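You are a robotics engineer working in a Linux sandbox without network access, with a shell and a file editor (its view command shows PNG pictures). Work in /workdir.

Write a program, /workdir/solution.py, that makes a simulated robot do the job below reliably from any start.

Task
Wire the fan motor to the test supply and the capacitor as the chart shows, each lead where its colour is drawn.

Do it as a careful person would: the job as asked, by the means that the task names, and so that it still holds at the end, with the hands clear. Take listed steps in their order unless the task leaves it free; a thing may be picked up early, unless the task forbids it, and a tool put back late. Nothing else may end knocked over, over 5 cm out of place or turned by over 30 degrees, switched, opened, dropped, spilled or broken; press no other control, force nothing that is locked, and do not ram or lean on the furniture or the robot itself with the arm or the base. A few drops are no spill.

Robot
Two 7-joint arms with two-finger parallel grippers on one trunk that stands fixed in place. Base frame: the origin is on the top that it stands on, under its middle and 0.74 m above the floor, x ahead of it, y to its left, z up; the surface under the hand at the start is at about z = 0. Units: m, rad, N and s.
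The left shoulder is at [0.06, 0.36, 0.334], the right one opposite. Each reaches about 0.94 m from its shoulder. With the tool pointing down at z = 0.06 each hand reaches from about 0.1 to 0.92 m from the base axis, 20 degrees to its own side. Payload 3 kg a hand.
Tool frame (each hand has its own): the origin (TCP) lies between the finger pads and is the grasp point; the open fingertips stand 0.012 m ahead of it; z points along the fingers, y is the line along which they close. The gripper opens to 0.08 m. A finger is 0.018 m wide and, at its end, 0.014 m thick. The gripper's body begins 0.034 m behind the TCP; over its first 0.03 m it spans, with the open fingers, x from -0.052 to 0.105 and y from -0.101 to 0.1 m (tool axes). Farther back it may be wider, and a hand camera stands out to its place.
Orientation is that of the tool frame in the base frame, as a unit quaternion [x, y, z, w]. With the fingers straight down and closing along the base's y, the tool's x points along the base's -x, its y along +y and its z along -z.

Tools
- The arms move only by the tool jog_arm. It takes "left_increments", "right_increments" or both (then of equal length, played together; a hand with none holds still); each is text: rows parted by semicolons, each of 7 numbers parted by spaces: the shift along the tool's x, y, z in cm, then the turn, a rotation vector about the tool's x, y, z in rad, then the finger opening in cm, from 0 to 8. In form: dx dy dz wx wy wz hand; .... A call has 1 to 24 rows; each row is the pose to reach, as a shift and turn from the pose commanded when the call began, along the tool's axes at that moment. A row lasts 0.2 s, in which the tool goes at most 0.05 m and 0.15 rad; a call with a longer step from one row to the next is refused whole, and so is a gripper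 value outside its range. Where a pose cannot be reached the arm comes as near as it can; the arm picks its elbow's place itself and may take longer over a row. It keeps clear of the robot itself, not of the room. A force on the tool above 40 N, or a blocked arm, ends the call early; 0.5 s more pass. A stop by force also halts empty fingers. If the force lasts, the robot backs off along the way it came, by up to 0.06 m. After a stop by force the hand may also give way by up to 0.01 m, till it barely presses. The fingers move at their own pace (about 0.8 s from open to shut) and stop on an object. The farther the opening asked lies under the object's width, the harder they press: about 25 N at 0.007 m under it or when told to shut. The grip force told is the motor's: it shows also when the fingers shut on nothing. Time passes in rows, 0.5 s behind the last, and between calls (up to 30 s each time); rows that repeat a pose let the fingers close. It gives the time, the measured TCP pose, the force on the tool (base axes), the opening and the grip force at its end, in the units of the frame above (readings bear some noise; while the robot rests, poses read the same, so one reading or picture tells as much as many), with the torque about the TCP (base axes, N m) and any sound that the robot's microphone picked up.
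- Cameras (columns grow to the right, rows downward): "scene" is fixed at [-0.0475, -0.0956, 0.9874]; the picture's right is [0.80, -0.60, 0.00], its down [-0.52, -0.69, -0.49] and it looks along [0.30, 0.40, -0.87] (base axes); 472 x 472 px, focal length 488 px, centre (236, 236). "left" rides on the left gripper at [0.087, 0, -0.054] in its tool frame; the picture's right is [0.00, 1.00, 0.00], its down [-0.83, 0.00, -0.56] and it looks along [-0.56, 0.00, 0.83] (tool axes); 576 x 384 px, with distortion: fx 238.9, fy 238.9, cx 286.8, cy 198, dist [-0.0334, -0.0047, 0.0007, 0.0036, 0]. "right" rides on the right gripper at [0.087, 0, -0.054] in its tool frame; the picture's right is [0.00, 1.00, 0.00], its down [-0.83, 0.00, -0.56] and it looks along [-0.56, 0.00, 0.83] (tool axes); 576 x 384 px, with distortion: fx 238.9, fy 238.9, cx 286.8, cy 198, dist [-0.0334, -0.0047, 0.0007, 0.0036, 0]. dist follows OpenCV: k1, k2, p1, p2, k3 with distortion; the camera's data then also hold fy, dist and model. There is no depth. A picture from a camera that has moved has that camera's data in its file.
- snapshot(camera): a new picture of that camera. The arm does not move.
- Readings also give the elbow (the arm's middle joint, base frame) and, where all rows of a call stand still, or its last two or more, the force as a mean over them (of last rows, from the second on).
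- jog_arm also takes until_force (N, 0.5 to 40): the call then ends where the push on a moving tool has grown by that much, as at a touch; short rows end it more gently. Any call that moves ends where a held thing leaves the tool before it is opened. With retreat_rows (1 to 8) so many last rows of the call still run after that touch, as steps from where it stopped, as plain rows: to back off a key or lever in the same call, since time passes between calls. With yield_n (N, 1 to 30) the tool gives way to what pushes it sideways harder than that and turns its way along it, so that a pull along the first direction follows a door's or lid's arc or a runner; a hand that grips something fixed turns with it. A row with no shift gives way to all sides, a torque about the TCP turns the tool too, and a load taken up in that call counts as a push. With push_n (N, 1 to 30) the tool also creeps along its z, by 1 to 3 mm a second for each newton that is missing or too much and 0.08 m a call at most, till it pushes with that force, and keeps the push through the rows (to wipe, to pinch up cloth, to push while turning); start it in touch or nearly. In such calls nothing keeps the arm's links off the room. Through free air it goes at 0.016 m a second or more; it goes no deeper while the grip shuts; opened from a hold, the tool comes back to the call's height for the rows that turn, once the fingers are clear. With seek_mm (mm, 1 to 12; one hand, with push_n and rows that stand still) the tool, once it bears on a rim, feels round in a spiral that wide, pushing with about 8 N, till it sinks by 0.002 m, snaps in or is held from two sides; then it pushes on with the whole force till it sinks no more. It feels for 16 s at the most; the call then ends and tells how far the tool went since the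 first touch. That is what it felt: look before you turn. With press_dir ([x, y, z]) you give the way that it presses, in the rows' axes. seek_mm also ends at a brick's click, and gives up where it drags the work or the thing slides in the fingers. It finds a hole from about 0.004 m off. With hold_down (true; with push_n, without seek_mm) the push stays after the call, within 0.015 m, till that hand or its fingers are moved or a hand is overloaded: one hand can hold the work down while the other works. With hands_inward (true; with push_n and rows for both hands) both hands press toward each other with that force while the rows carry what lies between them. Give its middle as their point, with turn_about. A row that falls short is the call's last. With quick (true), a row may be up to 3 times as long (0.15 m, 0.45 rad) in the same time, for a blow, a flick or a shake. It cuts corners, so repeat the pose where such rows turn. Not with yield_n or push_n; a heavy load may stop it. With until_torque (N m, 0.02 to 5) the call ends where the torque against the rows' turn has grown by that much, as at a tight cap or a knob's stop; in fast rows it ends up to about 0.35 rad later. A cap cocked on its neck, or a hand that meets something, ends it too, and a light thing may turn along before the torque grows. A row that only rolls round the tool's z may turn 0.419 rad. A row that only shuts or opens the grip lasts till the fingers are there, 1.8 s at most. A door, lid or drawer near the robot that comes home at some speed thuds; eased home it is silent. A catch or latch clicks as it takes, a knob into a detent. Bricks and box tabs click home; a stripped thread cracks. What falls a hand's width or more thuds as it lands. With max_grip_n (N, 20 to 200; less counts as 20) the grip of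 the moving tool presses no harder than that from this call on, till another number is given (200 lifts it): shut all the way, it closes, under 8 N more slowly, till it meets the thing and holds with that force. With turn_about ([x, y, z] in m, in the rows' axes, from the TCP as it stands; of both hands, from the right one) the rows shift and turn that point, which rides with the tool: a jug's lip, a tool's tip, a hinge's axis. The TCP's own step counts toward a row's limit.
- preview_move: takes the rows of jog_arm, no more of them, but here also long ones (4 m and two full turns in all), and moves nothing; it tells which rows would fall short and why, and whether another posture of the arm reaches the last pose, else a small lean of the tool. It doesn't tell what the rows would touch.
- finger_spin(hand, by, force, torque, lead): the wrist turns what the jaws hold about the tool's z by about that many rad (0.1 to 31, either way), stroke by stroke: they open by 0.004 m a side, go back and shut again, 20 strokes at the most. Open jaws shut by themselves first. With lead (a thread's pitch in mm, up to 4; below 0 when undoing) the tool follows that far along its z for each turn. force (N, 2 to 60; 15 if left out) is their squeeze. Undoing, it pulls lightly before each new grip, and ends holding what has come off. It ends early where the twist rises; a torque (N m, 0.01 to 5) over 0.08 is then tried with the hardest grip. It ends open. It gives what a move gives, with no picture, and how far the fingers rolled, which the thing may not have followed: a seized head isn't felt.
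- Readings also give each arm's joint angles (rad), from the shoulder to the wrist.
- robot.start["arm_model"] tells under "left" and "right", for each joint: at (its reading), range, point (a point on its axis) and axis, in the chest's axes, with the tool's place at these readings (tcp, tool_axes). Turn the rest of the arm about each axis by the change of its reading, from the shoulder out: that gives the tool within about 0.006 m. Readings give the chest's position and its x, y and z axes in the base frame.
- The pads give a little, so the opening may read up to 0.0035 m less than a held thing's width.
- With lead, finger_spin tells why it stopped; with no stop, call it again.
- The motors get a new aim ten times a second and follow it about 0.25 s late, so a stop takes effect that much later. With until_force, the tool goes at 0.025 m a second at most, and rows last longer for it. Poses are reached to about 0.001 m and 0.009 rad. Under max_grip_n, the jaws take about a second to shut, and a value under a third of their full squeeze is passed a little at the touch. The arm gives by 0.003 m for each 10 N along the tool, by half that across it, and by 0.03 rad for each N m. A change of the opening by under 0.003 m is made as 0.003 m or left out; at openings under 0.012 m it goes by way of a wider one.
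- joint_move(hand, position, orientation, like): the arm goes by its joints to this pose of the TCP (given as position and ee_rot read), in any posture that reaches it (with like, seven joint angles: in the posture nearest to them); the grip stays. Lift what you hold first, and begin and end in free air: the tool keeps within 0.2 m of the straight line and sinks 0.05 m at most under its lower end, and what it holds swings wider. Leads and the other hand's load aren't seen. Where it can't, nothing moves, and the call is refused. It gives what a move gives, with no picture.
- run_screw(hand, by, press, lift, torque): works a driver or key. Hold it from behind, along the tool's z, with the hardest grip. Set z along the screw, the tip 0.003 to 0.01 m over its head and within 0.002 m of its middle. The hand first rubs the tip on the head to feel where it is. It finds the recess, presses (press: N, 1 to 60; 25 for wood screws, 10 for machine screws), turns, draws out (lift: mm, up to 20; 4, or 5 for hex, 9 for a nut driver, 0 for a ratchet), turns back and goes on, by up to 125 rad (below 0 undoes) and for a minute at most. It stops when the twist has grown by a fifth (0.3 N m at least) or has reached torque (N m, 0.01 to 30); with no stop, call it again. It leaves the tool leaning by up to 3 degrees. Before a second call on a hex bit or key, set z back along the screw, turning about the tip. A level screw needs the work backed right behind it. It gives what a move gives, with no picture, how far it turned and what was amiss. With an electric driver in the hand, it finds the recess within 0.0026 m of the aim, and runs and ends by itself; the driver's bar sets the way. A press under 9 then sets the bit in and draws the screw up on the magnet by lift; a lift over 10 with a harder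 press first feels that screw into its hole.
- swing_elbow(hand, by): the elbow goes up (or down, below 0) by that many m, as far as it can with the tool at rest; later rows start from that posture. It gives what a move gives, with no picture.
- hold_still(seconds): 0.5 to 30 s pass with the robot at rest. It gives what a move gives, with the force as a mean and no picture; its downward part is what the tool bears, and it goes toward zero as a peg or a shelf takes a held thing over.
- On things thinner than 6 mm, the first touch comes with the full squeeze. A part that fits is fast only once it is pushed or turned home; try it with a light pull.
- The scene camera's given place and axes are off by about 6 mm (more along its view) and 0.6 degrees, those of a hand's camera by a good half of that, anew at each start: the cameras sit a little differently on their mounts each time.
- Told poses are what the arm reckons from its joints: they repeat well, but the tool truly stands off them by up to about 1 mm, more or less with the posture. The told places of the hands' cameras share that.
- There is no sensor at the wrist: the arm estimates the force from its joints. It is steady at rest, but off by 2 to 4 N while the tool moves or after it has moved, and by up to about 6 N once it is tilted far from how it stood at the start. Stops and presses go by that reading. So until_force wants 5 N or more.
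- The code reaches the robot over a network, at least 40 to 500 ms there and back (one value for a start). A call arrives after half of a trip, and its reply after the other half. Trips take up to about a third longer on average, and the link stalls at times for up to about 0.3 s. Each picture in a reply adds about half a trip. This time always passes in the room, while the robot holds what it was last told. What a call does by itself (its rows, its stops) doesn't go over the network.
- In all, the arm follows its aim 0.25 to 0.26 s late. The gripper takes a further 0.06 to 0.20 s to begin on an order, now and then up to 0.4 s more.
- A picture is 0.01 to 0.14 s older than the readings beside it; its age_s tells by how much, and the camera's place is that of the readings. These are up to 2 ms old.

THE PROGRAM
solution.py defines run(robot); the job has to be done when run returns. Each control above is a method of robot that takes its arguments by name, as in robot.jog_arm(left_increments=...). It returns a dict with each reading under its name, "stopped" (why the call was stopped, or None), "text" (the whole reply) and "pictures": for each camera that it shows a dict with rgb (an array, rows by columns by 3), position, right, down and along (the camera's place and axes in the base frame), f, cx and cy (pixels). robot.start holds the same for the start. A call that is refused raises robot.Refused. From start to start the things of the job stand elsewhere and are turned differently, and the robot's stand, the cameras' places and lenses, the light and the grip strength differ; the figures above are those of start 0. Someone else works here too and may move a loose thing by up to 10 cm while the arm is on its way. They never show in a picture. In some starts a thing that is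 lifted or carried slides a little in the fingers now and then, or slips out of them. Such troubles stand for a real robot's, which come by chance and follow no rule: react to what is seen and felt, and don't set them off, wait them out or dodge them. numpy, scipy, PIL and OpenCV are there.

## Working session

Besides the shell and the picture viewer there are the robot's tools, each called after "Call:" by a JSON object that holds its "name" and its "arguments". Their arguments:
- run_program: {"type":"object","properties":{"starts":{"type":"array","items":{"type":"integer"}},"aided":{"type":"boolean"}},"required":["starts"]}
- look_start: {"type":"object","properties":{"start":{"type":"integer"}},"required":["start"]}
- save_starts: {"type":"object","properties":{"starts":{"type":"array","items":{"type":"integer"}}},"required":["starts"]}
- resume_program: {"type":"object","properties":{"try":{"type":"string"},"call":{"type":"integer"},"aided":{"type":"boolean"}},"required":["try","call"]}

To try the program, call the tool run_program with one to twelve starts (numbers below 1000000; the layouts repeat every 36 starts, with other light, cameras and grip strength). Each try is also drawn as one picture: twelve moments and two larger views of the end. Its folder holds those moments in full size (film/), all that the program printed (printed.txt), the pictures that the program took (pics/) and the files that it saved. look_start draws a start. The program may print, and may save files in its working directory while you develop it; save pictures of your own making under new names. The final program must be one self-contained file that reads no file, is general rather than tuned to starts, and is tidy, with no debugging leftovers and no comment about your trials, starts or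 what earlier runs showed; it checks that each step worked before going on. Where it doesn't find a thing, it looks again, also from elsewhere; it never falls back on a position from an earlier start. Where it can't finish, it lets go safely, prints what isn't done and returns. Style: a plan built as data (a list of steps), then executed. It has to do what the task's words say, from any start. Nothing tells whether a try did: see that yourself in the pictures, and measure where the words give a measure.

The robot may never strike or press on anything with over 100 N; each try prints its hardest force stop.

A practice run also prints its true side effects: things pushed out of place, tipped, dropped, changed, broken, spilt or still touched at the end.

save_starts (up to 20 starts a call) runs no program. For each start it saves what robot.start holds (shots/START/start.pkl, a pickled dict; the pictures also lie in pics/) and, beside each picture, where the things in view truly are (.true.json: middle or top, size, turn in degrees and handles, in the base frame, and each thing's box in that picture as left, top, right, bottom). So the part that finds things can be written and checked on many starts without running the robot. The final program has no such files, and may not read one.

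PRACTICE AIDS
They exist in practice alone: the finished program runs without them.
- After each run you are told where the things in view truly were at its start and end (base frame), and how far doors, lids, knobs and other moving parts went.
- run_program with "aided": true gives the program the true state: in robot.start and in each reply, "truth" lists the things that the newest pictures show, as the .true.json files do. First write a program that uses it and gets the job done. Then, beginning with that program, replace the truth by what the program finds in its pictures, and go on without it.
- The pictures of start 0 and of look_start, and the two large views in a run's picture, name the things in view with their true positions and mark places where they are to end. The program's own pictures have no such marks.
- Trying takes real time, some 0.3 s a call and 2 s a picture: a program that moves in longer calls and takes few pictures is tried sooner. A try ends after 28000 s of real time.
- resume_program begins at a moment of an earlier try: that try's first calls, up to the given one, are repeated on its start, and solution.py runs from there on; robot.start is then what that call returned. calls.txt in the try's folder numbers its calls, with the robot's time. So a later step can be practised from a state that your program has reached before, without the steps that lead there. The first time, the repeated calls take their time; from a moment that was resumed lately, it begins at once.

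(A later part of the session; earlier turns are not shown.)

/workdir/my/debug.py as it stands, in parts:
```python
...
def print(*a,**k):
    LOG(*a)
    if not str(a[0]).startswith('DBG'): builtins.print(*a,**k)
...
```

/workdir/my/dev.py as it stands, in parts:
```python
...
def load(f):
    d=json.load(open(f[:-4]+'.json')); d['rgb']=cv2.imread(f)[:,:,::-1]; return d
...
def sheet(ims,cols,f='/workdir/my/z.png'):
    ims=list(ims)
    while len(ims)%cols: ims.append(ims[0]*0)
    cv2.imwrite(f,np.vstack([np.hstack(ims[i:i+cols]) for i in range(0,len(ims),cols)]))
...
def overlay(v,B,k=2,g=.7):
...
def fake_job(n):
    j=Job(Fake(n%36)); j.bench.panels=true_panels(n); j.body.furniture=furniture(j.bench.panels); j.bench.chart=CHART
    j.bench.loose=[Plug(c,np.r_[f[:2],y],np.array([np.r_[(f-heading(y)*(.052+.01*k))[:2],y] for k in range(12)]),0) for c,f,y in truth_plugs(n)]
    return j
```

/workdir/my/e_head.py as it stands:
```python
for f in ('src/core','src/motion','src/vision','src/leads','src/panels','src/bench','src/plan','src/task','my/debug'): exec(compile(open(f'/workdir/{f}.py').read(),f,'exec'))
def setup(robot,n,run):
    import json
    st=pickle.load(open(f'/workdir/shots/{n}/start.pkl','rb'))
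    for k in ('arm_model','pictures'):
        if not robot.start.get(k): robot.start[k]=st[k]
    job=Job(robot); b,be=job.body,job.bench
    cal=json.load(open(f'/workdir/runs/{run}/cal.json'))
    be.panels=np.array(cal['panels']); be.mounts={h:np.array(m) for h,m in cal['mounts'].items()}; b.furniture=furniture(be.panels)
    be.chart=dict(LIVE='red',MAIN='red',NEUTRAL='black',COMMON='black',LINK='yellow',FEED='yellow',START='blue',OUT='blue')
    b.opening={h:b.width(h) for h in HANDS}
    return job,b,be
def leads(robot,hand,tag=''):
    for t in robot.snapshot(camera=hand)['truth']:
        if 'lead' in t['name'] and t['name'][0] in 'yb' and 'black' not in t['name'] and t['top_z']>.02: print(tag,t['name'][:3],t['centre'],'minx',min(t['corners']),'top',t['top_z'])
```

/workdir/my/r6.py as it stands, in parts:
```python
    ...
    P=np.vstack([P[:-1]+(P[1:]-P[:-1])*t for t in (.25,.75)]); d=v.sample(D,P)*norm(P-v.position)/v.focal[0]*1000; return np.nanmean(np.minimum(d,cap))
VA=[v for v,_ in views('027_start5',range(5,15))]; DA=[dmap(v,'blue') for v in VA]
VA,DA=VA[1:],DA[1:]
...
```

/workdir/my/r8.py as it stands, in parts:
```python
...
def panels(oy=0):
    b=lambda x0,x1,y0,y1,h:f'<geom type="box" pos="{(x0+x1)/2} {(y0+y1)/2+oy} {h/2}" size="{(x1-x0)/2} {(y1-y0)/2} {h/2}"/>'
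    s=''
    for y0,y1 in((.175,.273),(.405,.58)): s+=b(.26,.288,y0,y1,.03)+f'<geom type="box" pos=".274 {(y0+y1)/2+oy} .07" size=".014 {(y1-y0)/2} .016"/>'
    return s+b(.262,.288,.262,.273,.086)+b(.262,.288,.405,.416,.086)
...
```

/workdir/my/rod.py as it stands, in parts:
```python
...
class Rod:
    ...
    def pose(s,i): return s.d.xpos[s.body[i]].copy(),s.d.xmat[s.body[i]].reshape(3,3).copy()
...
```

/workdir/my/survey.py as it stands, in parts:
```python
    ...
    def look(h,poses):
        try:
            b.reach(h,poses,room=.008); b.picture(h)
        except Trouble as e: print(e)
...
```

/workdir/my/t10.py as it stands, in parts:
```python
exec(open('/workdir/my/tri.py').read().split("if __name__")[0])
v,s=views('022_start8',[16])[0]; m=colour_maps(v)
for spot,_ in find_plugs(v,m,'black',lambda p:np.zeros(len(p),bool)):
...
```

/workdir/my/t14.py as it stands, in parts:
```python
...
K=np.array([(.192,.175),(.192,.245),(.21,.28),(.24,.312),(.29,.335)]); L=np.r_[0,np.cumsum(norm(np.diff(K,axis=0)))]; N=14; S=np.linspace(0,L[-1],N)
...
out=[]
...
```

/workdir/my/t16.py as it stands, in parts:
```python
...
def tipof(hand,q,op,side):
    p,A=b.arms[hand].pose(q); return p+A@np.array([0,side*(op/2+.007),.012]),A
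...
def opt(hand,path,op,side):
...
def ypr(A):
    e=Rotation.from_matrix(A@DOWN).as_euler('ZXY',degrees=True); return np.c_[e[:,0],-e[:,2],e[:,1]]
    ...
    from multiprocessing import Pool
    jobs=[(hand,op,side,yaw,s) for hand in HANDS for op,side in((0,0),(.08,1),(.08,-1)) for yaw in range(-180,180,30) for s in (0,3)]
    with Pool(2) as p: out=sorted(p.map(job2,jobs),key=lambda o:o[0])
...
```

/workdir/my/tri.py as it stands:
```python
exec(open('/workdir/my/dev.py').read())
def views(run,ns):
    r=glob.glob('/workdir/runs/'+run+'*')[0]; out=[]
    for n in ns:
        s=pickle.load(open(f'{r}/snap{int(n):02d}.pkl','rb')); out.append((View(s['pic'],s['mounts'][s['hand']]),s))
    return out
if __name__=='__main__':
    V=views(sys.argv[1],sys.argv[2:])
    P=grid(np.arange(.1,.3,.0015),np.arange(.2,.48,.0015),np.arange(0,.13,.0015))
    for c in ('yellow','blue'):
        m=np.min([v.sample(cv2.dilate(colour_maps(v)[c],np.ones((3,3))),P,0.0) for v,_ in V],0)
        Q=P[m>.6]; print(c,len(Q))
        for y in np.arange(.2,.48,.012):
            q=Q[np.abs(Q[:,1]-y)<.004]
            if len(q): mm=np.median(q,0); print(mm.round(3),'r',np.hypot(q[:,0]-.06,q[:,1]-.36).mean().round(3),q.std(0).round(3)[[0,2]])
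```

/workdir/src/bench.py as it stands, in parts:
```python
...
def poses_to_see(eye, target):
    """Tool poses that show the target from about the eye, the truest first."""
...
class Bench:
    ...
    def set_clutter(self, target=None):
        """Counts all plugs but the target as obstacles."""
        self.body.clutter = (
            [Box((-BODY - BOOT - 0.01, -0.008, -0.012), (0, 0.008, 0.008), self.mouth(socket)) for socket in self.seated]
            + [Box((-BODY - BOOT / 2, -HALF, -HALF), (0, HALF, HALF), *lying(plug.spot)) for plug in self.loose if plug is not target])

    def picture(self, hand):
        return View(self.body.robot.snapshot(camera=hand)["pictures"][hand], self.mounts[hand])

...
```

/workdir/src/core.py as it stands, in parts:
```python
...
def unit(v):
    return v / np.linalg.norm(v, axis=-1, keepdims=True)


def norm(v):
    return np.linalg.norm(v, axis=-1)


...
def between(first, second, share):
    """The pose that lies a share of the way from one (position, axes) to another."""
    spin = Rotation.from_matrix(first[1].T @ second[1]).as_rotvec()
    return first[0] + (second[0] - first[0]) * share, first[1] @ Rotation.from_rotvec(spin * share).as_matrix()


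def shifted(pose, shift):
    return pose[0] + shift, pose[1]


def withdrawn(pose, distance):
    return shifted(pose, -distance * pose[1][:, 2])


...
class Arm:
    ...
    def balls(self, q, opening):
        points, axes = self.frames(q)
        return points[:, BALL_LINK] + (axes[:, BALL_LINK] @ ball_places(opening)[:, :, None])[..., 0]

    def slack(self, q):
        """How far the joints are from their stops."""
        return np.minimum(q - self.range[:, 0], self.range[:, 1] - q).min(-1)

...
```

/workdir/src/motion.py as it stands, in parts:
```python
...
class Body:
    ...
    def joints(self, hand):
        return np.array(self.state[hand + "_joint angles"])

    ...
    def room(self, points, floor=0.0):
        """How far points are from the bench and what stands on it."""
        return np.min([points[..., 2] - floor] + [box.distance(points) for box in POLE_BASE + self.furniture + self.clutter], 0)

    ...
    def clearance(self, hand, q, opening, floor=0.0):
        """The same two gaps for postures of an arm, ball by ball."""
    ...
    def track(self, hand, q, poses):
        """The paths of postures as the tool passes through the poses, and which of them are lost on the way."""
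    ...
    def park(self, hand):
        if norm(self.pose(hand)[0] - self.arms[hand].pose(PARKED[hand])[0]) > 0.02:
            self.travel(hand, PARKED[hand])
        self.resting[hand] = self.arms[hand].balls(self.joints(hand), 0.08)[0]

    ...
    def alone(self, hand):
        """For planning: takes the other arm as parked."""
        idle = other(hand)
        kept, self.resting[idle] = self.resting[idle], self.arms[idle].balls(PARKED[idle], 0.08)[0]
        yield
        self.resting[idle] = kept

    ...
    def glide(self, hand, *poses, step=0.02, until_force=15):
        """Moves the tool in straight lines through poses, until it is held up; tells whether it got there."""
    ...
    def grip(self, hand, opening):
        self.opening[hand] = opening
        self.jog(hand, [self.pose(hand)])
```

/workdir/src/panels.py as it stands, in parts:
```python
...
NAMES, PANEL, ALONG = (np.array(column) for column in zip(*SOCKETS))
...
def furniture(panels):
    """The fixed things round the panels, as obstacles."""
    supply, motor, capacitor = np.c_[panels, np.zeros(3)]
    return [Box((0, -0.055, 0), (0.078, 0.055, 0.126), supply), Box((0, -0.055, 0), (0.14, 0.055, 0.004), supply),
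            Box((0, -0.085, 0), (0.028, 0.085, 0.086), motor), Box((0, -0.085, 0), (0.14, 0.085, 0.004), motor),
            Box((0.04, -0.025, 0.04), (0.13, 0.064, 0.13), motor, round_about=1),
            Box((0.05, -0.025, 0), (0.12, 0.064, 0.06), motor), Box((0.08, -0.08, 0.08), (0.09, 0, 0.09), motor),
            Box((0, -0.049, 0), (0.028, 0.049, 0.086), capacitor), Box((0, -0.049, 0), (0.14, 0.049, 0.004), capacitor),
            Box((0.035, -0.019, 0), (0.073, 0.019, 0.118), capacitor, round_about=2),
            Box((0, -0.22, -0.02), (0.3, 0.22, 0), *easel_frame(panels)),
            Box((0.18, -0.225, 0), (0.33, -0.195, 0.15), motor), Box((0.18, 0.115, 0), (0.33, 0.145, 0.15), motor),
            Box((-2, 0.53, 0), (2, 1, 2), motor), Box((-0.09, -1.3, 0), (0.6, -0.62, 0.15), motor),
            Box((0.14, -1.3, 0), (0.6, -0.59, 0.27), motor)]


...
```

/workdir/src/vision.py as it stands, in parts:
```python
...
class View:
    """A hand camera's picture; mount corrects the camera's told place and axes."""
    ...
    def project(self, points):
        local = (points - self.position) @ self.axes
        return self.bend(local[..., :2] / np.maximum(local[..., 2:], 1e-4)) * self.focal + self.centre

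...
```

View /workdir/my/z.png

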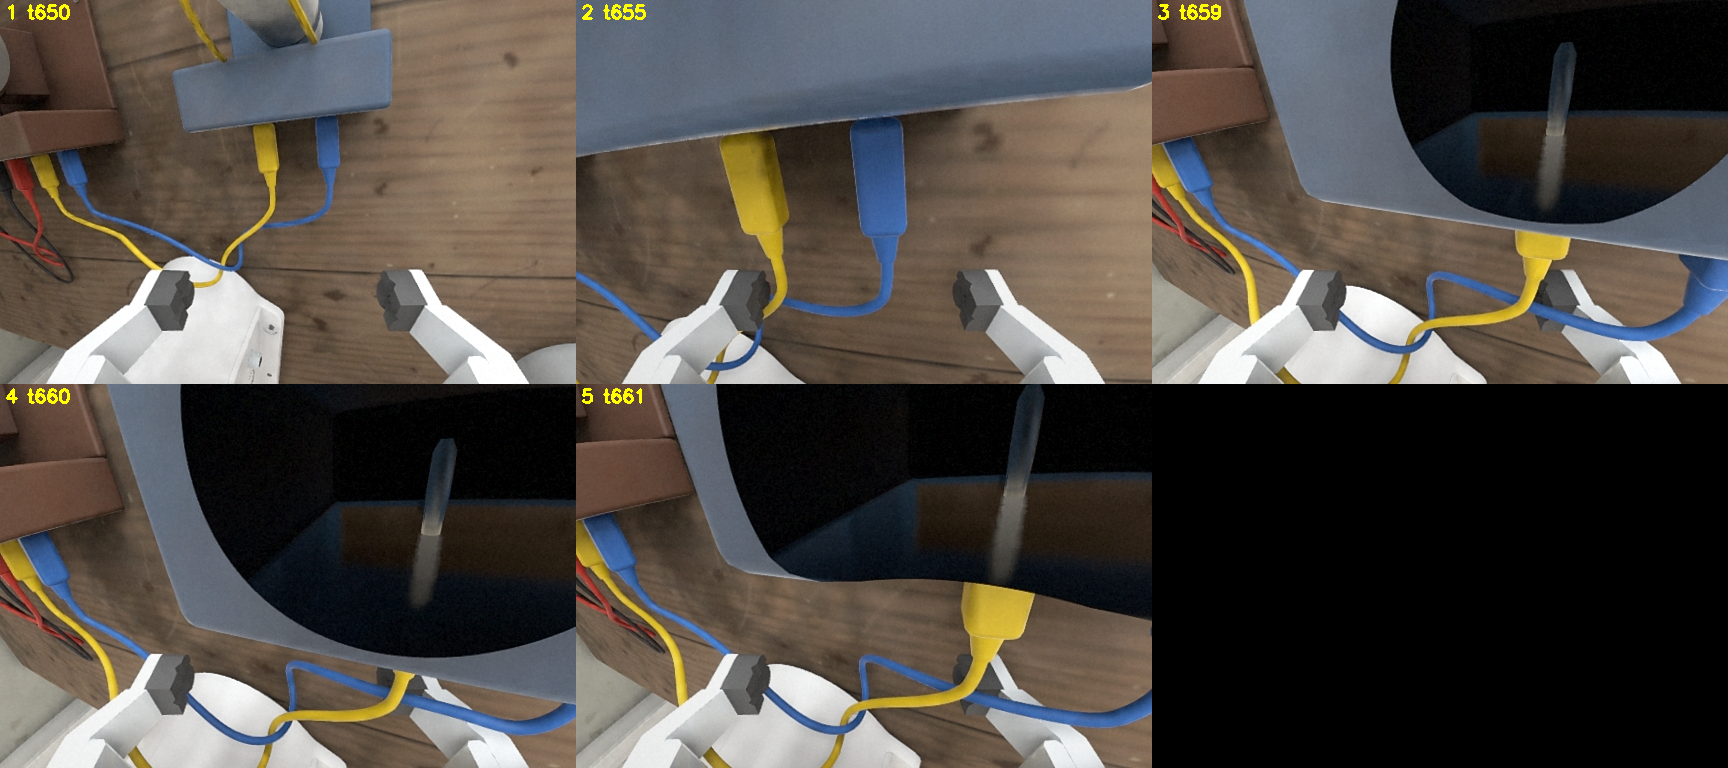

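View /workdir/runs/028_start5/film.png

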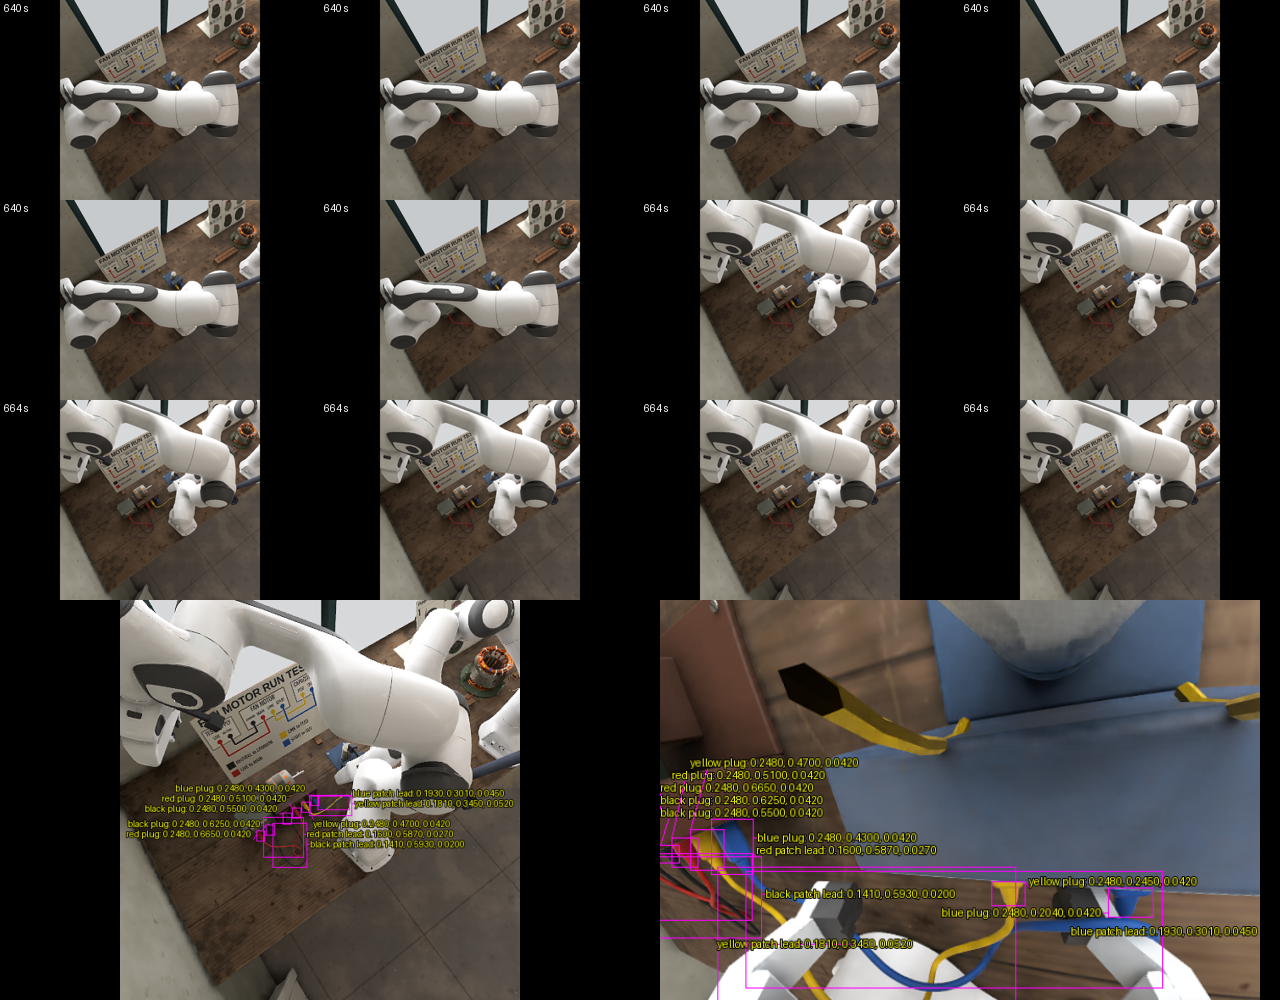

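```bash
cd /workdir; cat > my/t17.py <<'E'
exec(open('/workdir/my/tri.py').read().split("if __name__")[0])
j=fake_job(5); b=j.body; be=j.bench; be.loose=[]; be.seated=set(NAMES); be.set_clutter()
cal=json.load(open('/workdir/runs/022_start5/cal.json')); print(cal['panels']); b.furniture=furniture(np.array(cal['panels']))
for v,s in views('028',range(1,6)):
    q=np.array(s['state']['right_joint angles']); own,room=b.clearance('right',q,.08); balls=b.arms['right'].balls(q,.08)[0]
    i=room[0].argsort()[:3]; k=own[0].argmin()
    print(v.position.round(3),'room',[(BALLS[a,:4].round(3).tolist(),round(room[0,a],4)) for a in i],'own',BALLS[k,:4],own[0,k].round(3)); print('   ',s['state']['right_ft_force'],s['state']['right_wrist_torque'],s['state']['stopped'] and s['state']['stopped'][:70])
E
python3 my/t17.py; ls runs/007_start0/pics | head -30
```

```text
[[0.2610500112848002, 0.6445160666009492], [0.26068247334540706, 0.4893065350300575], [0.2610002962361886, 0.22508148865628133]]
[0.259 0.194 0.196] room [([8.0, 0.0, 0.007, 0.003], np.float64(0.0601)), ([8.0, 0.0, -0.007, 0.003], np.float64(0.0684)), ([8.0, 0.0, 0.012, -0.012], np.float64(0.0747))] own [6.    0.088 0.02  0.   ] -0.001
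    [-0.4, 0.7, -0.5] [0.01, -0.16, 0.09] None
[0.259 0.194 0.106] room [([8.0, 0.0, -0.007, 0.003], np.float64(0.0054)), ([8.0, 0.0, -0.012, -0.012], np.float64(0.0109)), ([8.0, 0.0, 0.007, 0.003], np.float64(0.0144))] own [ 8.     0.    -0.075 -0.082] 0.016
    [0.3, 0.4, 0.0] [-0.06, 0.06, 0.03] None
[0.272 0.248 0.103] room [([8.0, 0.0, 0.007, 0.003], np.float64(0.0073)), ([8.0, 0.0, 0.014, -0.026], np.float64(0.0099)), ([8.0, 0.092, 0.0, -0.062], np.float64(0.0104))] own [ 8.    -0.049 -0.015 -0.047] 0.007
    [0.1, -0.7, 0.1] [0.02, -0.02, 0.06] None
[0.276 0.254 0.101] room [([8.0, 0.0, 0.007, 0.003], np.float64(0.0032)), ([8.0, 0.0, 0.012, -0.012], np.float64(0.0047)), ([8.0, 0.092, 0.0, -0.062], np.float64(0.0074))] own [ 8.    -0.049 -0.015 -0.047] 0.007
    [-1.3, 1.3, -0.3] [0.07, 0.16, 0.05] stopped in row 2 (right hand): the force on the tool changed by as muc
[0.269 0.253 0.099] room [([8.0, 0.095, 0.009, -0.053], np.float64(0.007)), ([8.0, 0.092, 0.0, -0.062], np.float64(0.0095)), ([8.0, 0.0, 0.007, 0.003], np.float64(0.0124))] own [ 8.    -0.049 -0.015 -0.047] 0.002
    [1.7, 0.7, -0.2] [-0.04, 0.17, 0.16] Nonels: cannot access 'runs/007_start0/pics': No such file or directory
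```

```bash
cd /workdir; cat > my/t18.py <<'E'
exec(open('/workdir/my/tri.py').read().split("if __name__")[0])
C=np.array([.3,.225,.1]); c=[]
for run in ('022_start5','022_start19','022_start8','021_start0','027_start5'):
    for f in sorted(glob.glob(f'/workdir/runs/{run}/snap*.pkl')):
        s=pickle.load(open(f,'rb')); v=View(s['pic'],s['mounts'][s['hand']]); p=v.project(C); d=(C-v.position)@v.axes[:,2]
        if .07<d<.25 and 60<p[0]<516 and 40<p[1]<340: c.append((d,f,v,s))
c.sort(key=lambda a:a[0]); ims=[]
for d,f,v,s in c[:8]:
    im=overlay(v,furniture(s['panels'])[7:10],3); p=((v.project(C)+.5)*3).astype(int); h=int(3*240*.07/d); im=cv2.copyMakeBorder(im,900,900,900,900,0)[p[1]+900-h:p[1]+900+h,p[0]+900-h:p[0]+900+h]
    im=cv2.resize(im,(450,450)); cv2.putText(im,f[14:]+str(v.position.round(2)),(3,14),0,.42,(0,255,255),1); ims.append(im)
sheet(ims,4)
E
python3 my/t18.py
```

```text
(no output)
```

View /workdir/my/z.png

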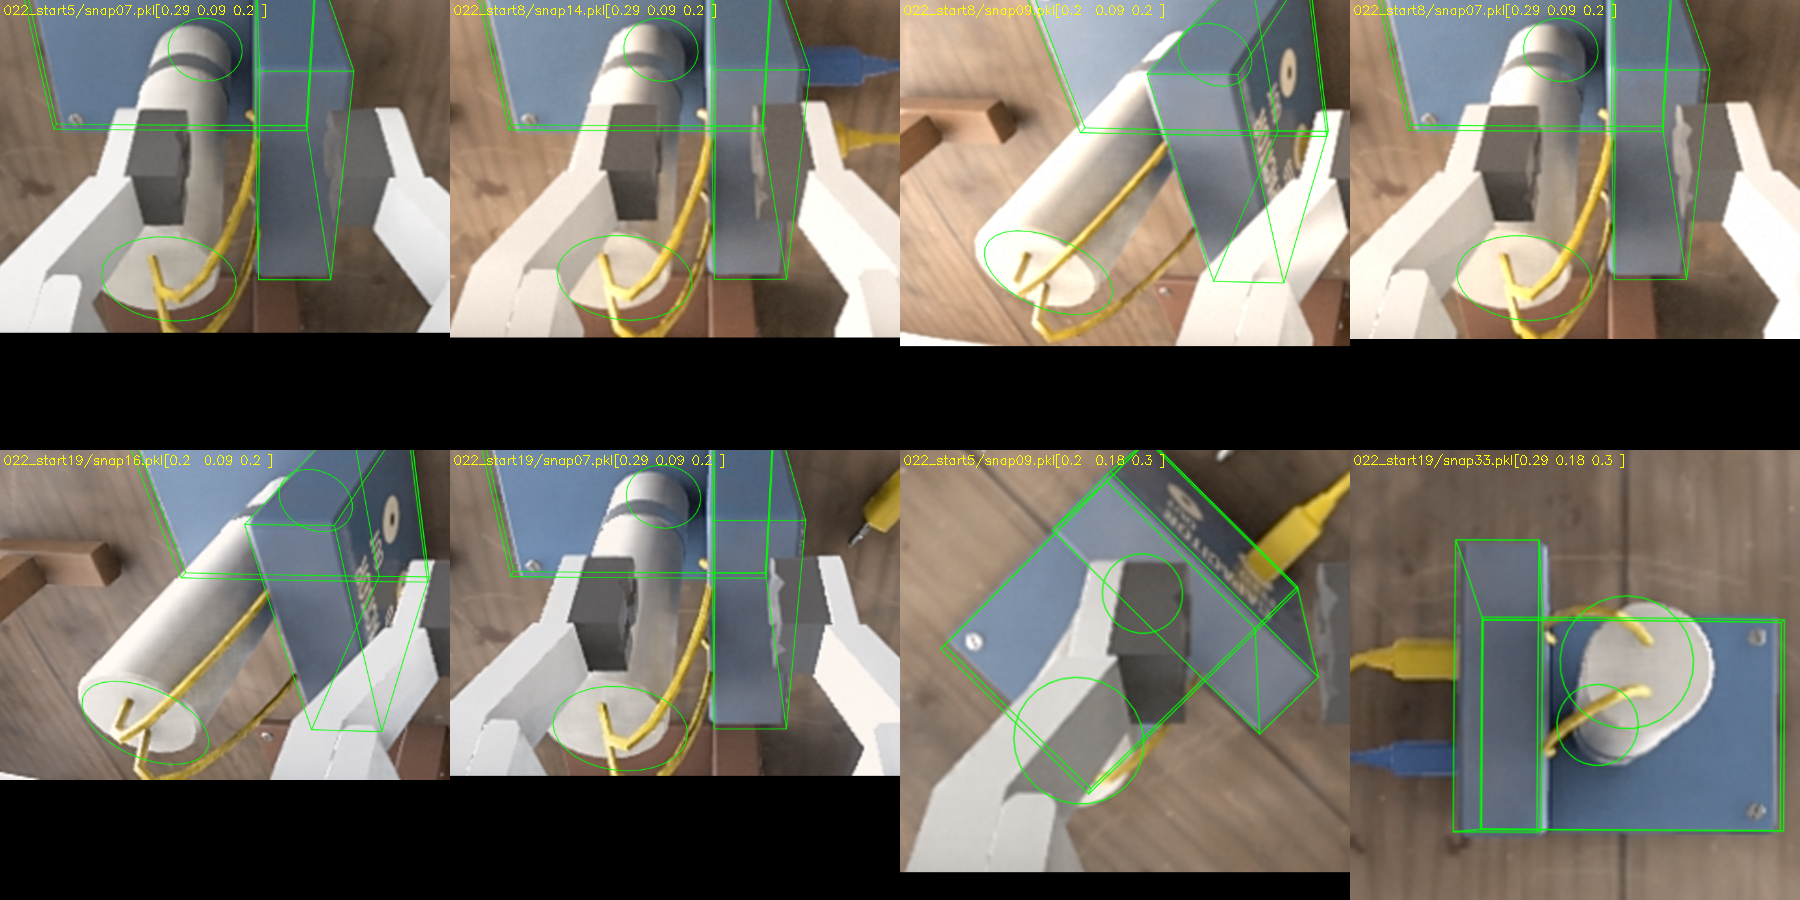

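```bash
cd /workdir; python3 - <<'E'
s=open('src/panels.py').read()
s=s.replace("Box((0.035, -0.019, 0), (0.073, 0.019, 0.118), capacitor, round_about=2),","Box((0.04, -0.019, 0), (0.078, 0.019, 0.116), capacitor, round_about=2), Box((0.03, -0.023, 0), (0.06, 0.023, 0.135), capacitor),")
open('src/panels.py','w').write(s)
E
grep -n "0.135), capacitor" src/panels.py | cut -c1-60
cat > solution.py <<'E'
exec(open('/workdir/my/e_head.py').read())
def run(robot):
    job,b,be=setup(robot,5,'022_start5'); pl=job.planner
    be.seated=set(NAMES); be.set_clutter()
    o=pickle.load(open('/workdir/my/tuck2.pkl','rb'))[0]; path=o[5]; hand='right'
    ps=[b.arms[hand].pose(q) for q in path]
    b.park('left'); b.grip(hand,.08)
    up=b.track(hand,path[:1],[shifted(ps[0],h*EZ) for h in (.03,.06,.09)])[0][0,-1]
    b.go(hand,up)
    b.glide(hand,*ps[:5],until_force=8)
    done=[ps[4]]
    for i in range(4,13):
      for s in (.33,.67,1):
        p=between(ps[i],ps[i+1],s); r=b.jog(hand,[p]*3,until_force=14); done.append(p)
        own,room=b.clearance(hand,b.joints(hand),.08)
        print('DBG',i,s,r['right_ft_force'],r['right_wrist_torque'],((b.pose(hand)[0]-p[0])*1000).round(1),round(own.min(),3),round(room.min(),3),(r['stopped'] or '')[:60])
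        if r['stopped'] or norm(r['right_ft_force'])>9: break
      else: be.picture(hand); continue
      break
    be.picture(hand); leads(robot,hand,'at')
    if i==12: b.glide(hand,withdrawn(b.pose(hand),.08),until_force=10); print(b.state['stopped']); be.picture(hand); leads(robot,hand,'after')
E
```

```text
89:            Box((0.04, -0.019, 0), (0.078, 0.019, 0.116),
```

Call:
{"name": "resume_program", "arguments": {"try": "022_start5", "call": 296, "aided": true}}

```text
start 5: the program ran to its end; ended at 662 s after 10 calls; force stops 0; side effects: rt yellow lead is still touched; rt blue lead is still touched; picture: runs/029_start5/film.png
truly, at the start (base frame, m): black patch lead middle [0.111, 0.849, 0.003]; black plug middle [0.102, 0.735, 0.007], turned -171.0 degrees; black plug middle [0.154, 0.744, 0.007], turned -171.0 degrees; red patch lead middle [0.399, 0.865, 0.003]; red plug middle [0.39, 0.751, 0.007], turned -171.0 degrees; red plug middle [0.442, 0.759, 0.007], turned -171.0 degrees; blue patch lead middle [0.264, -0.008, 0.003]; blue plug middle [0.3, 0.1, 0.007], turned -32.0 degrees; blue plug middle [0.344, 0.073, 0.007], turned -32.0 degrees
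truly, at the end (base frame, m): black patch lead middle [0.141, 0.593, 0.02]; black plug middle [0.248, 0.55, 0.042], turned -90.0 degrees; black plug middle [0.248, 0.625, 0.042], turned -90.0 degrees; red patch lead middle [0.16, 0.587, 0.027]; red plug middle [0.248, 0.665, 0.042], turned -90.0 degrees; red plug middle [0.248, 0.51, 0.042], turned -90.0 degrees; yellow patch lead middle [0.18, 0.346, 0.054]; yellow plug middle [0.248, 0.245, 0.042], turned -91.0 degrees; yellow plug middle [0.248, 0.47, 0.042], turned -90.0 degrees; blue patch lead middle [0.184, 0.317, 0.037]; blue plug middle [0.248, 0.205, 0.042], turned -91.0 degrees; blue plug middle [0.248, 0.43, 0.042], turned -90.0 degrees
at yel [0.18, 0.346, 0.054] minx [0.143, 0.3, 0.05] top 0.084
at blu [0.184, 0.317, 0.037] minx [0.201, 0.427, 0.04] top 0.054
```

```bash
cd /workdir; cat runs/029_start5/log.txt
```

```text
DBG 4 0.33 [-0.1, -1.3, 0.1] [0.06, 0.02, 0.1] [ 0.1  0.2 -0.8] 0.008 -0.004 
DBG 4 0.67 [-1.6, -2.9, 0.1] [0.03, -0.23, -0.14] [-1.  -0.4  0.4] 0.007 -0.006 
DBG 4 1 [-9.0, -8.3, 3.0] [0.02, -1.04, -0.96] [-2.7 -0.8  1.3] 0.005 -0.005 
at yel [0.18, 0.346, 0.054] minx [0.143, 0.3, 0.05] top 0.084
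at blu [0.184, 0.317, 0.037] minx [0.201, 0.427, 0.04] top 0.054
```

```bash
cd /workdir; sed -i 's/for s in (0,3)\]/for s in (0,3,5)]/' my/t16.py; time OMP_NUM_THREADS=1 python3 my/t16.py | head -14
```

```text
(33.2, ('right', 0.08, 1, 150, 5), 9, 8, 0.33) [[169, -21, -28], [147, -9, -31], [162, 2, -25], [137, 4, -16], [143, 1, -34]] 19
(37.7, ('left', 0.08, 1, 150, 5), 8, 6, 0.15) [[173, -13, -16], [146, -7, -26], [160, 0, -21], [139, 4, -20], [144, -3, -34]] 19
(42.2, ('right', 0.08, 1, 120, 3), 6, 6, 0.3) [[143, -12, -32], [136, -6, -36], [133, -4, -41], [135, 7, -23], [118, 2, -18]] 25
(45.3, ('right', 0.08, 1, 150, 0), 9, 6, 0.51) [[172, -11, -21], [156, -7, -24], [157, 8, -13], [140, 3, -15], [123, 2, -13]] 25
(47.4, ('right', 0.08, 1, 120, 5), 6, 7, 0.46) [[154, -14, -28], [147, -8, -30], [98, -10, -2], [136, 2, -14], [119, 1, -15]] 22
(48.9, ('left', 0.08, 1, 30, 5), 11, 6, 0.12) [[2, -2, -14], [1, -5, -14], [17, -11, -21], [63, -19, -14], [55, -7, -16]] 30
(52.3, ('left', 0.08, 1, 150, 0), 8, 7, 0.12) [[162, -8, -11], [136, -3, -13], [156, 7, -13], [139, 2, -15], [120, 4, -18]] 24
(56.9, ('right', 0.08, 1, 120, 0), 6, 6, 0.24) [[158, -15, -30], [146, -9, -28], [100, -11, -2], [123, 6, 5], [122, -3, -10]] 20
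(57.3, ('right', 0.08, -1, 90, 0), 5, 4, 0.36) [[148, -8, -2], [143, 0, -4], [131, 9, -4], [114, 12, -3], [64, 7, 25]] 24
(57.4, ('right', 0.08, -1, 90, 5), 5, 7, 0.53) [[121, -6, -3], [119, 7, -4], [125, 7, 10], [120, -3, 9], [88, -2, 15]] 23
(59.3, ('right', 0.08, -1, 120, 0), 6, 6, 0.45) [[141, -7, -2], [139, 1, -4], [132, 9, -5], [114, 11, 0], [142, 1, 8]] 22
(60.0, ('right', 0, 0, 90, 0), 6, 5, 0.18) [[132, -5, -22], [128, 4, -26], [115, 11, -29], [65, -17, 15], [85, -7, 23]] 18
(61.4, ('left', 0, 0, -180, 5), 9, 6, 0.13) [[159, -9, -3], [171, -11, -10], [-180, -6, -8], [179, -4, -4], [127, 1, -6]] 24
(63.4, ('right', 0, 0, 120, 0), 6, 5, 0.31) [[137, -9, -18], [134, -1, -19], [115, 11, -1], [133, 6, 11], [122, 4, 12]] 24
real	1m37.328s
user	2m35.974s
sys	0m18.221s
```

```bash
cd /workdir; python3 - <<'E'
s=open('solution.py').read()
s=s.replace("for s in (.33,.67,1):","for s in (.5,1):").replace("[p]*3,until_force=14","[p]*2,until_force=12")
s+="""    if i==12 and not b.state['stopped']:
        b.park(hand); be.look('left',poses_to_see(np.array((.25,.2,.25)),np.array((.22,.34,.0)))); b.park('left')
"""
open('solution.py','w').write(s)
E
```

```text
(no output)
```

Call:
{"name": "resume_program", "arguments": {"try": "022_start5", "call": 296, "aided": true}}

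```text
start 5: the program crashed; ended at 663 s after 12 calls; force stops 0; side effects: rt yellow lead is still touched; rt blue lead is still touched; picture: runs/030_start5/film.png
truly, at the start (base frame, m): black patch lead middle [0.111, 0.849, 0.003]; black plug middle [0.102, 0.735, 0.007], turned -171.0 degrees; black plug middle [0.154, 0.744, 0.007], turned -171.0 degrees; red patch lead middle [0.399, 0.865, 0.003]; red plug middle [0.39, 0.751, 0.007], turned -171.0 degrees; red plug middle [0.442, 0.759, 0.007], turned -171.0 degrees; blue patch lead middle [0.264, -0.008, 0.003]; blue plug middle [0.3, 0.1, 0.007], turned -32.0 degrees; blue plug middle [0.344, 0.073, 0.007], turned -32.0 degrees
truly, at the end (base frame, m): black patch lead middle [0.141, 0.593, 0.02]; black plug middle [0.248, 0.55, 0.042], turned -90.0 degrees; black plug middle [0.248, 0.625, 0.042], turned -90.0 degrees; red patch lead middle [0.16, 0.587, 0.027]; red plug middle [0.248, 0.665, 0.042], turned -90.0 degrees; red plug middle [0.248, 0.51, 0.042], turned -90.0 degrees; yellow patch lead middle [0.18, 0.346, 0.053]; yellow plug middle [0.248, 0.245, 0.042], turned -90.0 degrees; yellow plug middle [0.248, 0.47, 0.042], turned -90.0 degrees; blue patch lead middle [0.181, 0.315, 0.036]; blue plug middle [0.248, 0.205, 0.042], turned -91.0 degrees; blue plug middle [0.248, 0.43, 0.042], turned -90.0 degrees
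Traceback (most recent call last):
  File "solution.py", line 14, in run
    p=between(ps[i],ps[i+1],s); r=b.jog(hand,[p]*2,until_force=12); done.append(p)
                                  ~~~~~^^^^^^^^^^^^^^^^^^^^^^^^^^^
  File "src/motion", line 282, in jog
Refused: row 1 steps farther than a row can; nothing moved
```

```bash
cd /workdir; cat runs/030_start5/log.txt; ls runs/030_start5/*.pkl | wc -l
```

```text
DBG 4 0.5 [-0.1, -0.1, -0.5] [0.05, -0.01, 0.02] [-0.2 -0.2 -0.1] 0.012 0.008 
DBG 4 1 [-0.4, -0.3, -0.1] [0.15, -0.09, -0.12] [ 0.   0.3 -0.1] 0.012 0.003 
DBG 5 0.5 [0.0, 0.0, -1.0] [-0.1, 0.02, 0.05] [-0.4 -0.6 -0.4] 0.012 0.002 
DBG 5 1 [-0.9, 0.4, -1.6] [-0.03, -0.03, -0.04] [0.3 0.5 0.5] 0.009 0.003 
2
```

```bash
cd /workdir; cat > my/t19.py <<'E'
exec(open('/workdir/my/t16.py').read().split("if __name__=='__main__':\n    from multi")[0])
old=pickle.load(open('/workdir/my/tuck2.pkl','rb'))
N=27; S=np.linspace(0,L[-1],N); P=np.c_[np.interp(S,L,K[:,0]),np.interp(S,L,K[:,1]),np.full(N,.014)]; D=unit(np.gradient(P,axis=0)); Sd=np.cross(EZ,D)
steps=np.diff(np.eye(N),axis=0); s2=np.diff(np.eye(N),2,axis=0); smooth=np.kron(300*steps.T@steps+6000*s2.T@s2,np.eye(7))
def job3(o):
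    hand,op,side=o[1][:3]; path=np.array([np.interp(np.linspace(0,13,N),np.arange(14),c) for c in o[5].T]).T
    with b.alone(hand):
        c,path=opt(hand,path,op,side); c,path=opt(hand,path,op,side); own,room=b.clearance(hand,path,op,-.005)
    return (round(float(c),1),o[1],round(own.min()*1000),round(room.min()*1000),round(float(b.arms[hand].slack(path).min()),2),path)
if __name__=='__main__':
    from multiprocessing import Pool
    with Pool(2) as p: out=sorted(p.map(job3,old[:30]),key=lambda o:o[0])
    pickle.dump(out,open('/workdir/my/tuck3.pkl','wb'))
    for o in out[:14]:
        tip,A=tipof(o[1][0],o[5],*o[1][1:3]); print(o[:5],ypr(A)[[0,8,14,20,26]].round().astype(int).tolist(),round(tip[:,2].max()*1000))
    o=out[0]; tip,A=tipof(o[1][0],o[5],*o[1][1:3]); print(np.c_[tip,ypr(A)][::2].round(3))
E
time OMP_NUM_THREADS=1 python3 my/t19.py
```

```text
(106.6, ('right', 0.08, -1, 90, 5), 6, 7, 0.26) [[160, -5, 5], [141, 5, 15], [121, 0, 25], [95, -5, 34], [74, -7, 31]] 22
(106.7, ('right', 0.08, -1, 90, 0), 6, 7, 0.26) [[160, -5, 5], [141, 5, 15], [121, 0, 24], [95, -4, 34], [74, -7, 31]] 22
(135.8, ('right', 0.08, 1, 150, 0), 3, 0, 0.36) [[177, -13, -22], [176, -4, -24], [160, 5, -20], [137, 5, -16], [119, 3, -17]] 21
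(138.3, ('right', 0.08, 1, 150, 5), 1, 1, 0.36) [[-171, -15, -32], [-180, -4, -34], [164, 3, -27], [137, 6, -18], [118, 4, -16]] 21
(165.0, ('right', 0.08, 1, 150, 3), 2, 2, 0.21) [[164, 0, -31], [178, -2, -30], [162, 4, -22], [135, 9, -16], [118, 9, -15]] 21
(190.6, ('left', 0.08, -1, 120, 0), 6, 2, 0.11) [[126, 3, 0], [132, 7, -1], [129, 8, 0], [115, 0, 1], [107, -7, -2]] 26
(196.5, ('left', 0.08, 1, 150, 5), 3, -5, 0.14) [[168, -13, -16], [145, -7, -27], [157, -2, -27], [141, 4, -28], [127, 5, -34]] 19
(200.0, ('right', 0.08, 1, 120, 3), 1, -3, 0.36) [[140, -15, -37], [133, -7, -41], [130, -3, -43], [137, 2, -45], [137, 1, -43]] 25
(201.2, ('right', 0, 0, 90, 5), 6, 4, 0.29) [[154, -4, -9], [132, 7, 2], [111, -4, 11], [85, -13, 13], [66, -13, 5]] 29
(201.5, ('left', 0.08, 1, 150, 0), 3, -2, 0.11) [[157, -12, -10], [151, -4, -12], [158, 1, -14], [139, 4, -19], [122, 6, -26]] 20
(211.0, ('left', 0, 0, -180, 5), 5, -1, 0.13) [[162, -10, -3], [168, -9, -12], [178, -7, -10], [159, -3, -7], [129, 3, -8]] 23
(223.6, ('right', 0, 0, 90, 0), 4, 2, 0.26) [[148, -6, -16], [134, 6, -11], [114, 7, 3], [90, -9, 8], [68, -13, 5]] 33
(223.9, ('right', 0.08, -1, 120, 5), 4, 0, 0.58) [[143, -6, -3], [140, 2, -5], [130, 9, -5], [114, 9, 2], [100, -2, 5]] 34
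(244.8, ('left', 0.08, 1, -150, 5), 4, -1, 0.17) [[169, -13, -14], [178, -2, -16], [168, 5, -15], [-162, 5, -15], [-125, 1, -9]] 24
[[  0.19    0.175   0.014 159.716  -4.577   4.934]
 [  0.189   0.191   0.016 156.017  -1.924   6.039]
 [  0.188   0.207   0.018 151.689   0.89    7.818]
 [  0.187   0.224   0.018 146.668   3.642  10.856]
 [  0.184   0.24    0.016 141.202   5.248  14.896]
 [  0.187   0.257   0.017 135.255   4.448  18.402]
 [  0.202   0.269   0.021 128.152   1.681  21.26 ]
 [  0.214   0.28    0.022 120.608  -0.369  24.53 ]
 [  0.226   0.29    0.021 112.727  -1.459  28.177]
 [  0.242   0.298   0.02  103.79   -2.735  31.638]
 [  0.252   0.306   0.018  94.741  -4.511  33.871]
 [  0.263   0.317   0.017  86.457  -6.029  33.782]
 [  0.275   0.327   0.016  79.558  -6.893  32.273]
 [  0.289   0.335   0.017  73.658  -7.161  30.512]]
real	0m22.156s
user	0m35.455s
sys	0m2.024s
```

```bash
cd /workdir; cat > my/t20.py <<'E'
exec(open('/workdir/my/t19.py').read().split("def job3")[0])
P[:,2]=.018; smooth=np.kron(100*steps.T@steps+3000*s2.T@s2,np.eye(7))
sa=np.full(N,.015); sa[[0,-1]]=.005
def miss(hand,Q,op,side):
    q=Q.reshape(-1,7); arm=b.arms[hand]; tip,A=tipof(hand,q,op,side); e=tip.reshape(-1,N,3)-P
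    own,room=b.clearance(hand,q,op,-.005)
    sp=np.hstack([np.minimum(own,room),.05*(q-arm.range[:,0]),.05*(arm.range[:,1]-q)])
    lead=(A[:,:,2].reshape(-1,N,3)*D).sum(-1); e[:,-1]=e[:,-1]*[1,.3,1]
    return np.concatenate([np.logaddexp(0,3-sp/.003).reshape(len(e),N,-1),np.stack([(e*D).sum(-1)/sa,(e*Sd).sum(-1)/.025,e[...,2]/.006,np.logaddexp(0,-lead*10)],-1),A[:,:2,2].reshape(-1,N,2)*.5],-1)
def job3(a):
    o,op=a
    hand,_,side=o[1][:3]; path=np.array([np.interp(np.linspace(0,13,N),np.arange(14),c) for c in o[5].T]).T
    with b.alone(hand):
        c,path=opt(hand,path,op,side); c,path=opt(hand,path,op,side); own,room=b.clearance(hand,path,op,-.005)
    return (round(float(c),1),(hand,op,side),round(own.min()*1000),round(room.min()*1000),round(float(b.arms[hand].slack(path).min()),2),path)
if __name__=='__main__':
    from multiprocessing import Pool
    with Pool(2) as p: out=sorted(p.map(job3,[(o,op) for o in [o for o in old if o[1][2]==1][:16] for op in(.08,.06)]+[(o,0) for o in old[:40] if o[1][2]==0]),key=lambda o:o[0])
    pickle.dump(out,open('/workdir/my/tuck3.pkl','wb'))
    for o in out[:12]:
        tip,A=tipof(o[1][0],o[5],*o[1][1:3]); print(o[:5],ypr(A)[[0,8,14,20,26]].round().astype(int).tolist(),round(tip[:,2].max()*1000))
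    o=out[0]; tip,A=tipof(o[1][0],o[5],*o[1][1:3]); own,room=b.clearance(o[1][0],o[5],o[1][1],-.005); print(np.c_[tip,ypr(A).round(),own.min(1),room.min(1),own.argmin(1),room.argmin(1)][::2].round(3))
E
time OMP_NUM_THREADS=1 python3 my/t20.py
```

```text
(77.0, ('right', 0.08, 1), 3, 1, 0.53) [[175, -13, -23], [175, -2, -24], [157, 7, -21], [137, 6, -16], [119, 4, -17]] 26
(84.6, ('right', 0.06, 1), 4, 1, 0.44) [[175, -15, -20], [174, -5, -20], [159, 5, -18], [140, 6, -15], [121, 4, -18]] 26
(87.2, ('left', 0.08, 1), 5, 1, 0.21) [[171, -13, -16], [172, -2, -20], [160, 6, -21], [138, 8, -21], [119, 10, -26]] 24
(90.7, ('left', 0.06, 1), 5, 1, 0.19) [[172, -14, -14], [172, -3, -18], [163, 4, -18], [141, 7, -18], [122, 9, -23]] 25
(92.1, ('right', 0.06, 1), 1, 1, 0.35) [[173, -17, -31], [173, -11, -31], [169, -4, -29], [139, 9, -18], [118, 6, -14]] 27
(96.8, ('right', 0.08, 1), 1, 1, 0.33) [[-169, -17, -42], [-175, -11, -42], [169, -1, -36], [140, 8, -23], [146, 1, -30]] 27
(117.5, ('right', 0.08, 1), 1, -1, 0.37) [[138, -13, -43], [133, -5, -45], [135, -5, -45], [140, 1, -46], [127, 8, -41]] 30
(124.3, ('right', 0.08, 1), 4, 2, 0.24) [[147, 10, -28], [163, 2, -30], [161, 4, -24], [136, 9, -16], [119, 9, -16]] 29
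(125.2, ('left', 0.06, 1), 1, -3, 0.15) [[174, -13, -14], [154, -9, -23], [161, -4, -24], [143, 6, -24], [124, 10, -28]] 22
(125.4, ('left', 0, 0), 6, 1, 0.14) [[166, -10, -5], [170, -10, -13], [179, -6, -11], [165, -3, -6], [126, 6, -9]] 25
(126.8, ('left', 0.08, 1), 3, -5, 0.15) [[167, -10, -17], [145, -5, -26], [155, 0, -27], [141, 6, -27], [147, 1, -34]] 21
(128.7, ('right', 0.06, 1), 2, -1, 0.38) [[132, -10, -40], [132, -5, -42], [141, -8, -43], [146, -2, -43], [127, 8, -35]] 30
[[  0.192   0.175   0.018 175.    -13.    -23.      0.028   0.016  61.     82.   ]
 [  0.186   0.19    0.018 174.    -10.    -23.      0.02    0.015  61.     71.   ]
 [  0.182   0.202   0.019 174.     -7.    -24.      0.014   0.012  61.     71.   ]
 [  0.18    0.214   0.02  174.     -4.    -24.      0.011   0.01   61.     71.   ]
 [  0.181   0.23    0.021 175.     -2.    -24.      0.009   0.006  61.     71.   ]
 [  0.2     0.266   0.026 173.     -0.    -26.      0.004   0.003  78.     71.   ]
 [  0.207   0.284   0.023 165.      4.    -24.      0.01    0.008  78.     87.   ]
 [  0.212   0.294   0.021 157.      7.    -21.      0.017   0.01   79.     46.   ]
 [  0.216   0.303   0.019 150.      8.    -18.      0.023   0.011  79.     46.   ]
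 [  0.227   0.312   0.019 143.      7.    -16.      0.035   0.012  81.     46.   ]
 [  0.243   0.319   0.019 137.      6.    -16.      0.043   0.015  37.     71.   ]
 [  0.258   0.326   0.019 131.      5.    -16.      0.05    0.013  37.     57.   ]
 [  0.272   0.333   0.019 125.      4.    -16.      0.054   0.012  68.     68.   ]
 [  0.289   0.339   0.019 119.      4.    -17.      0.062   0.013  68.     68.   ]]
real	0m32.095s
user	0m47.292s
sys	0m2.539s
```

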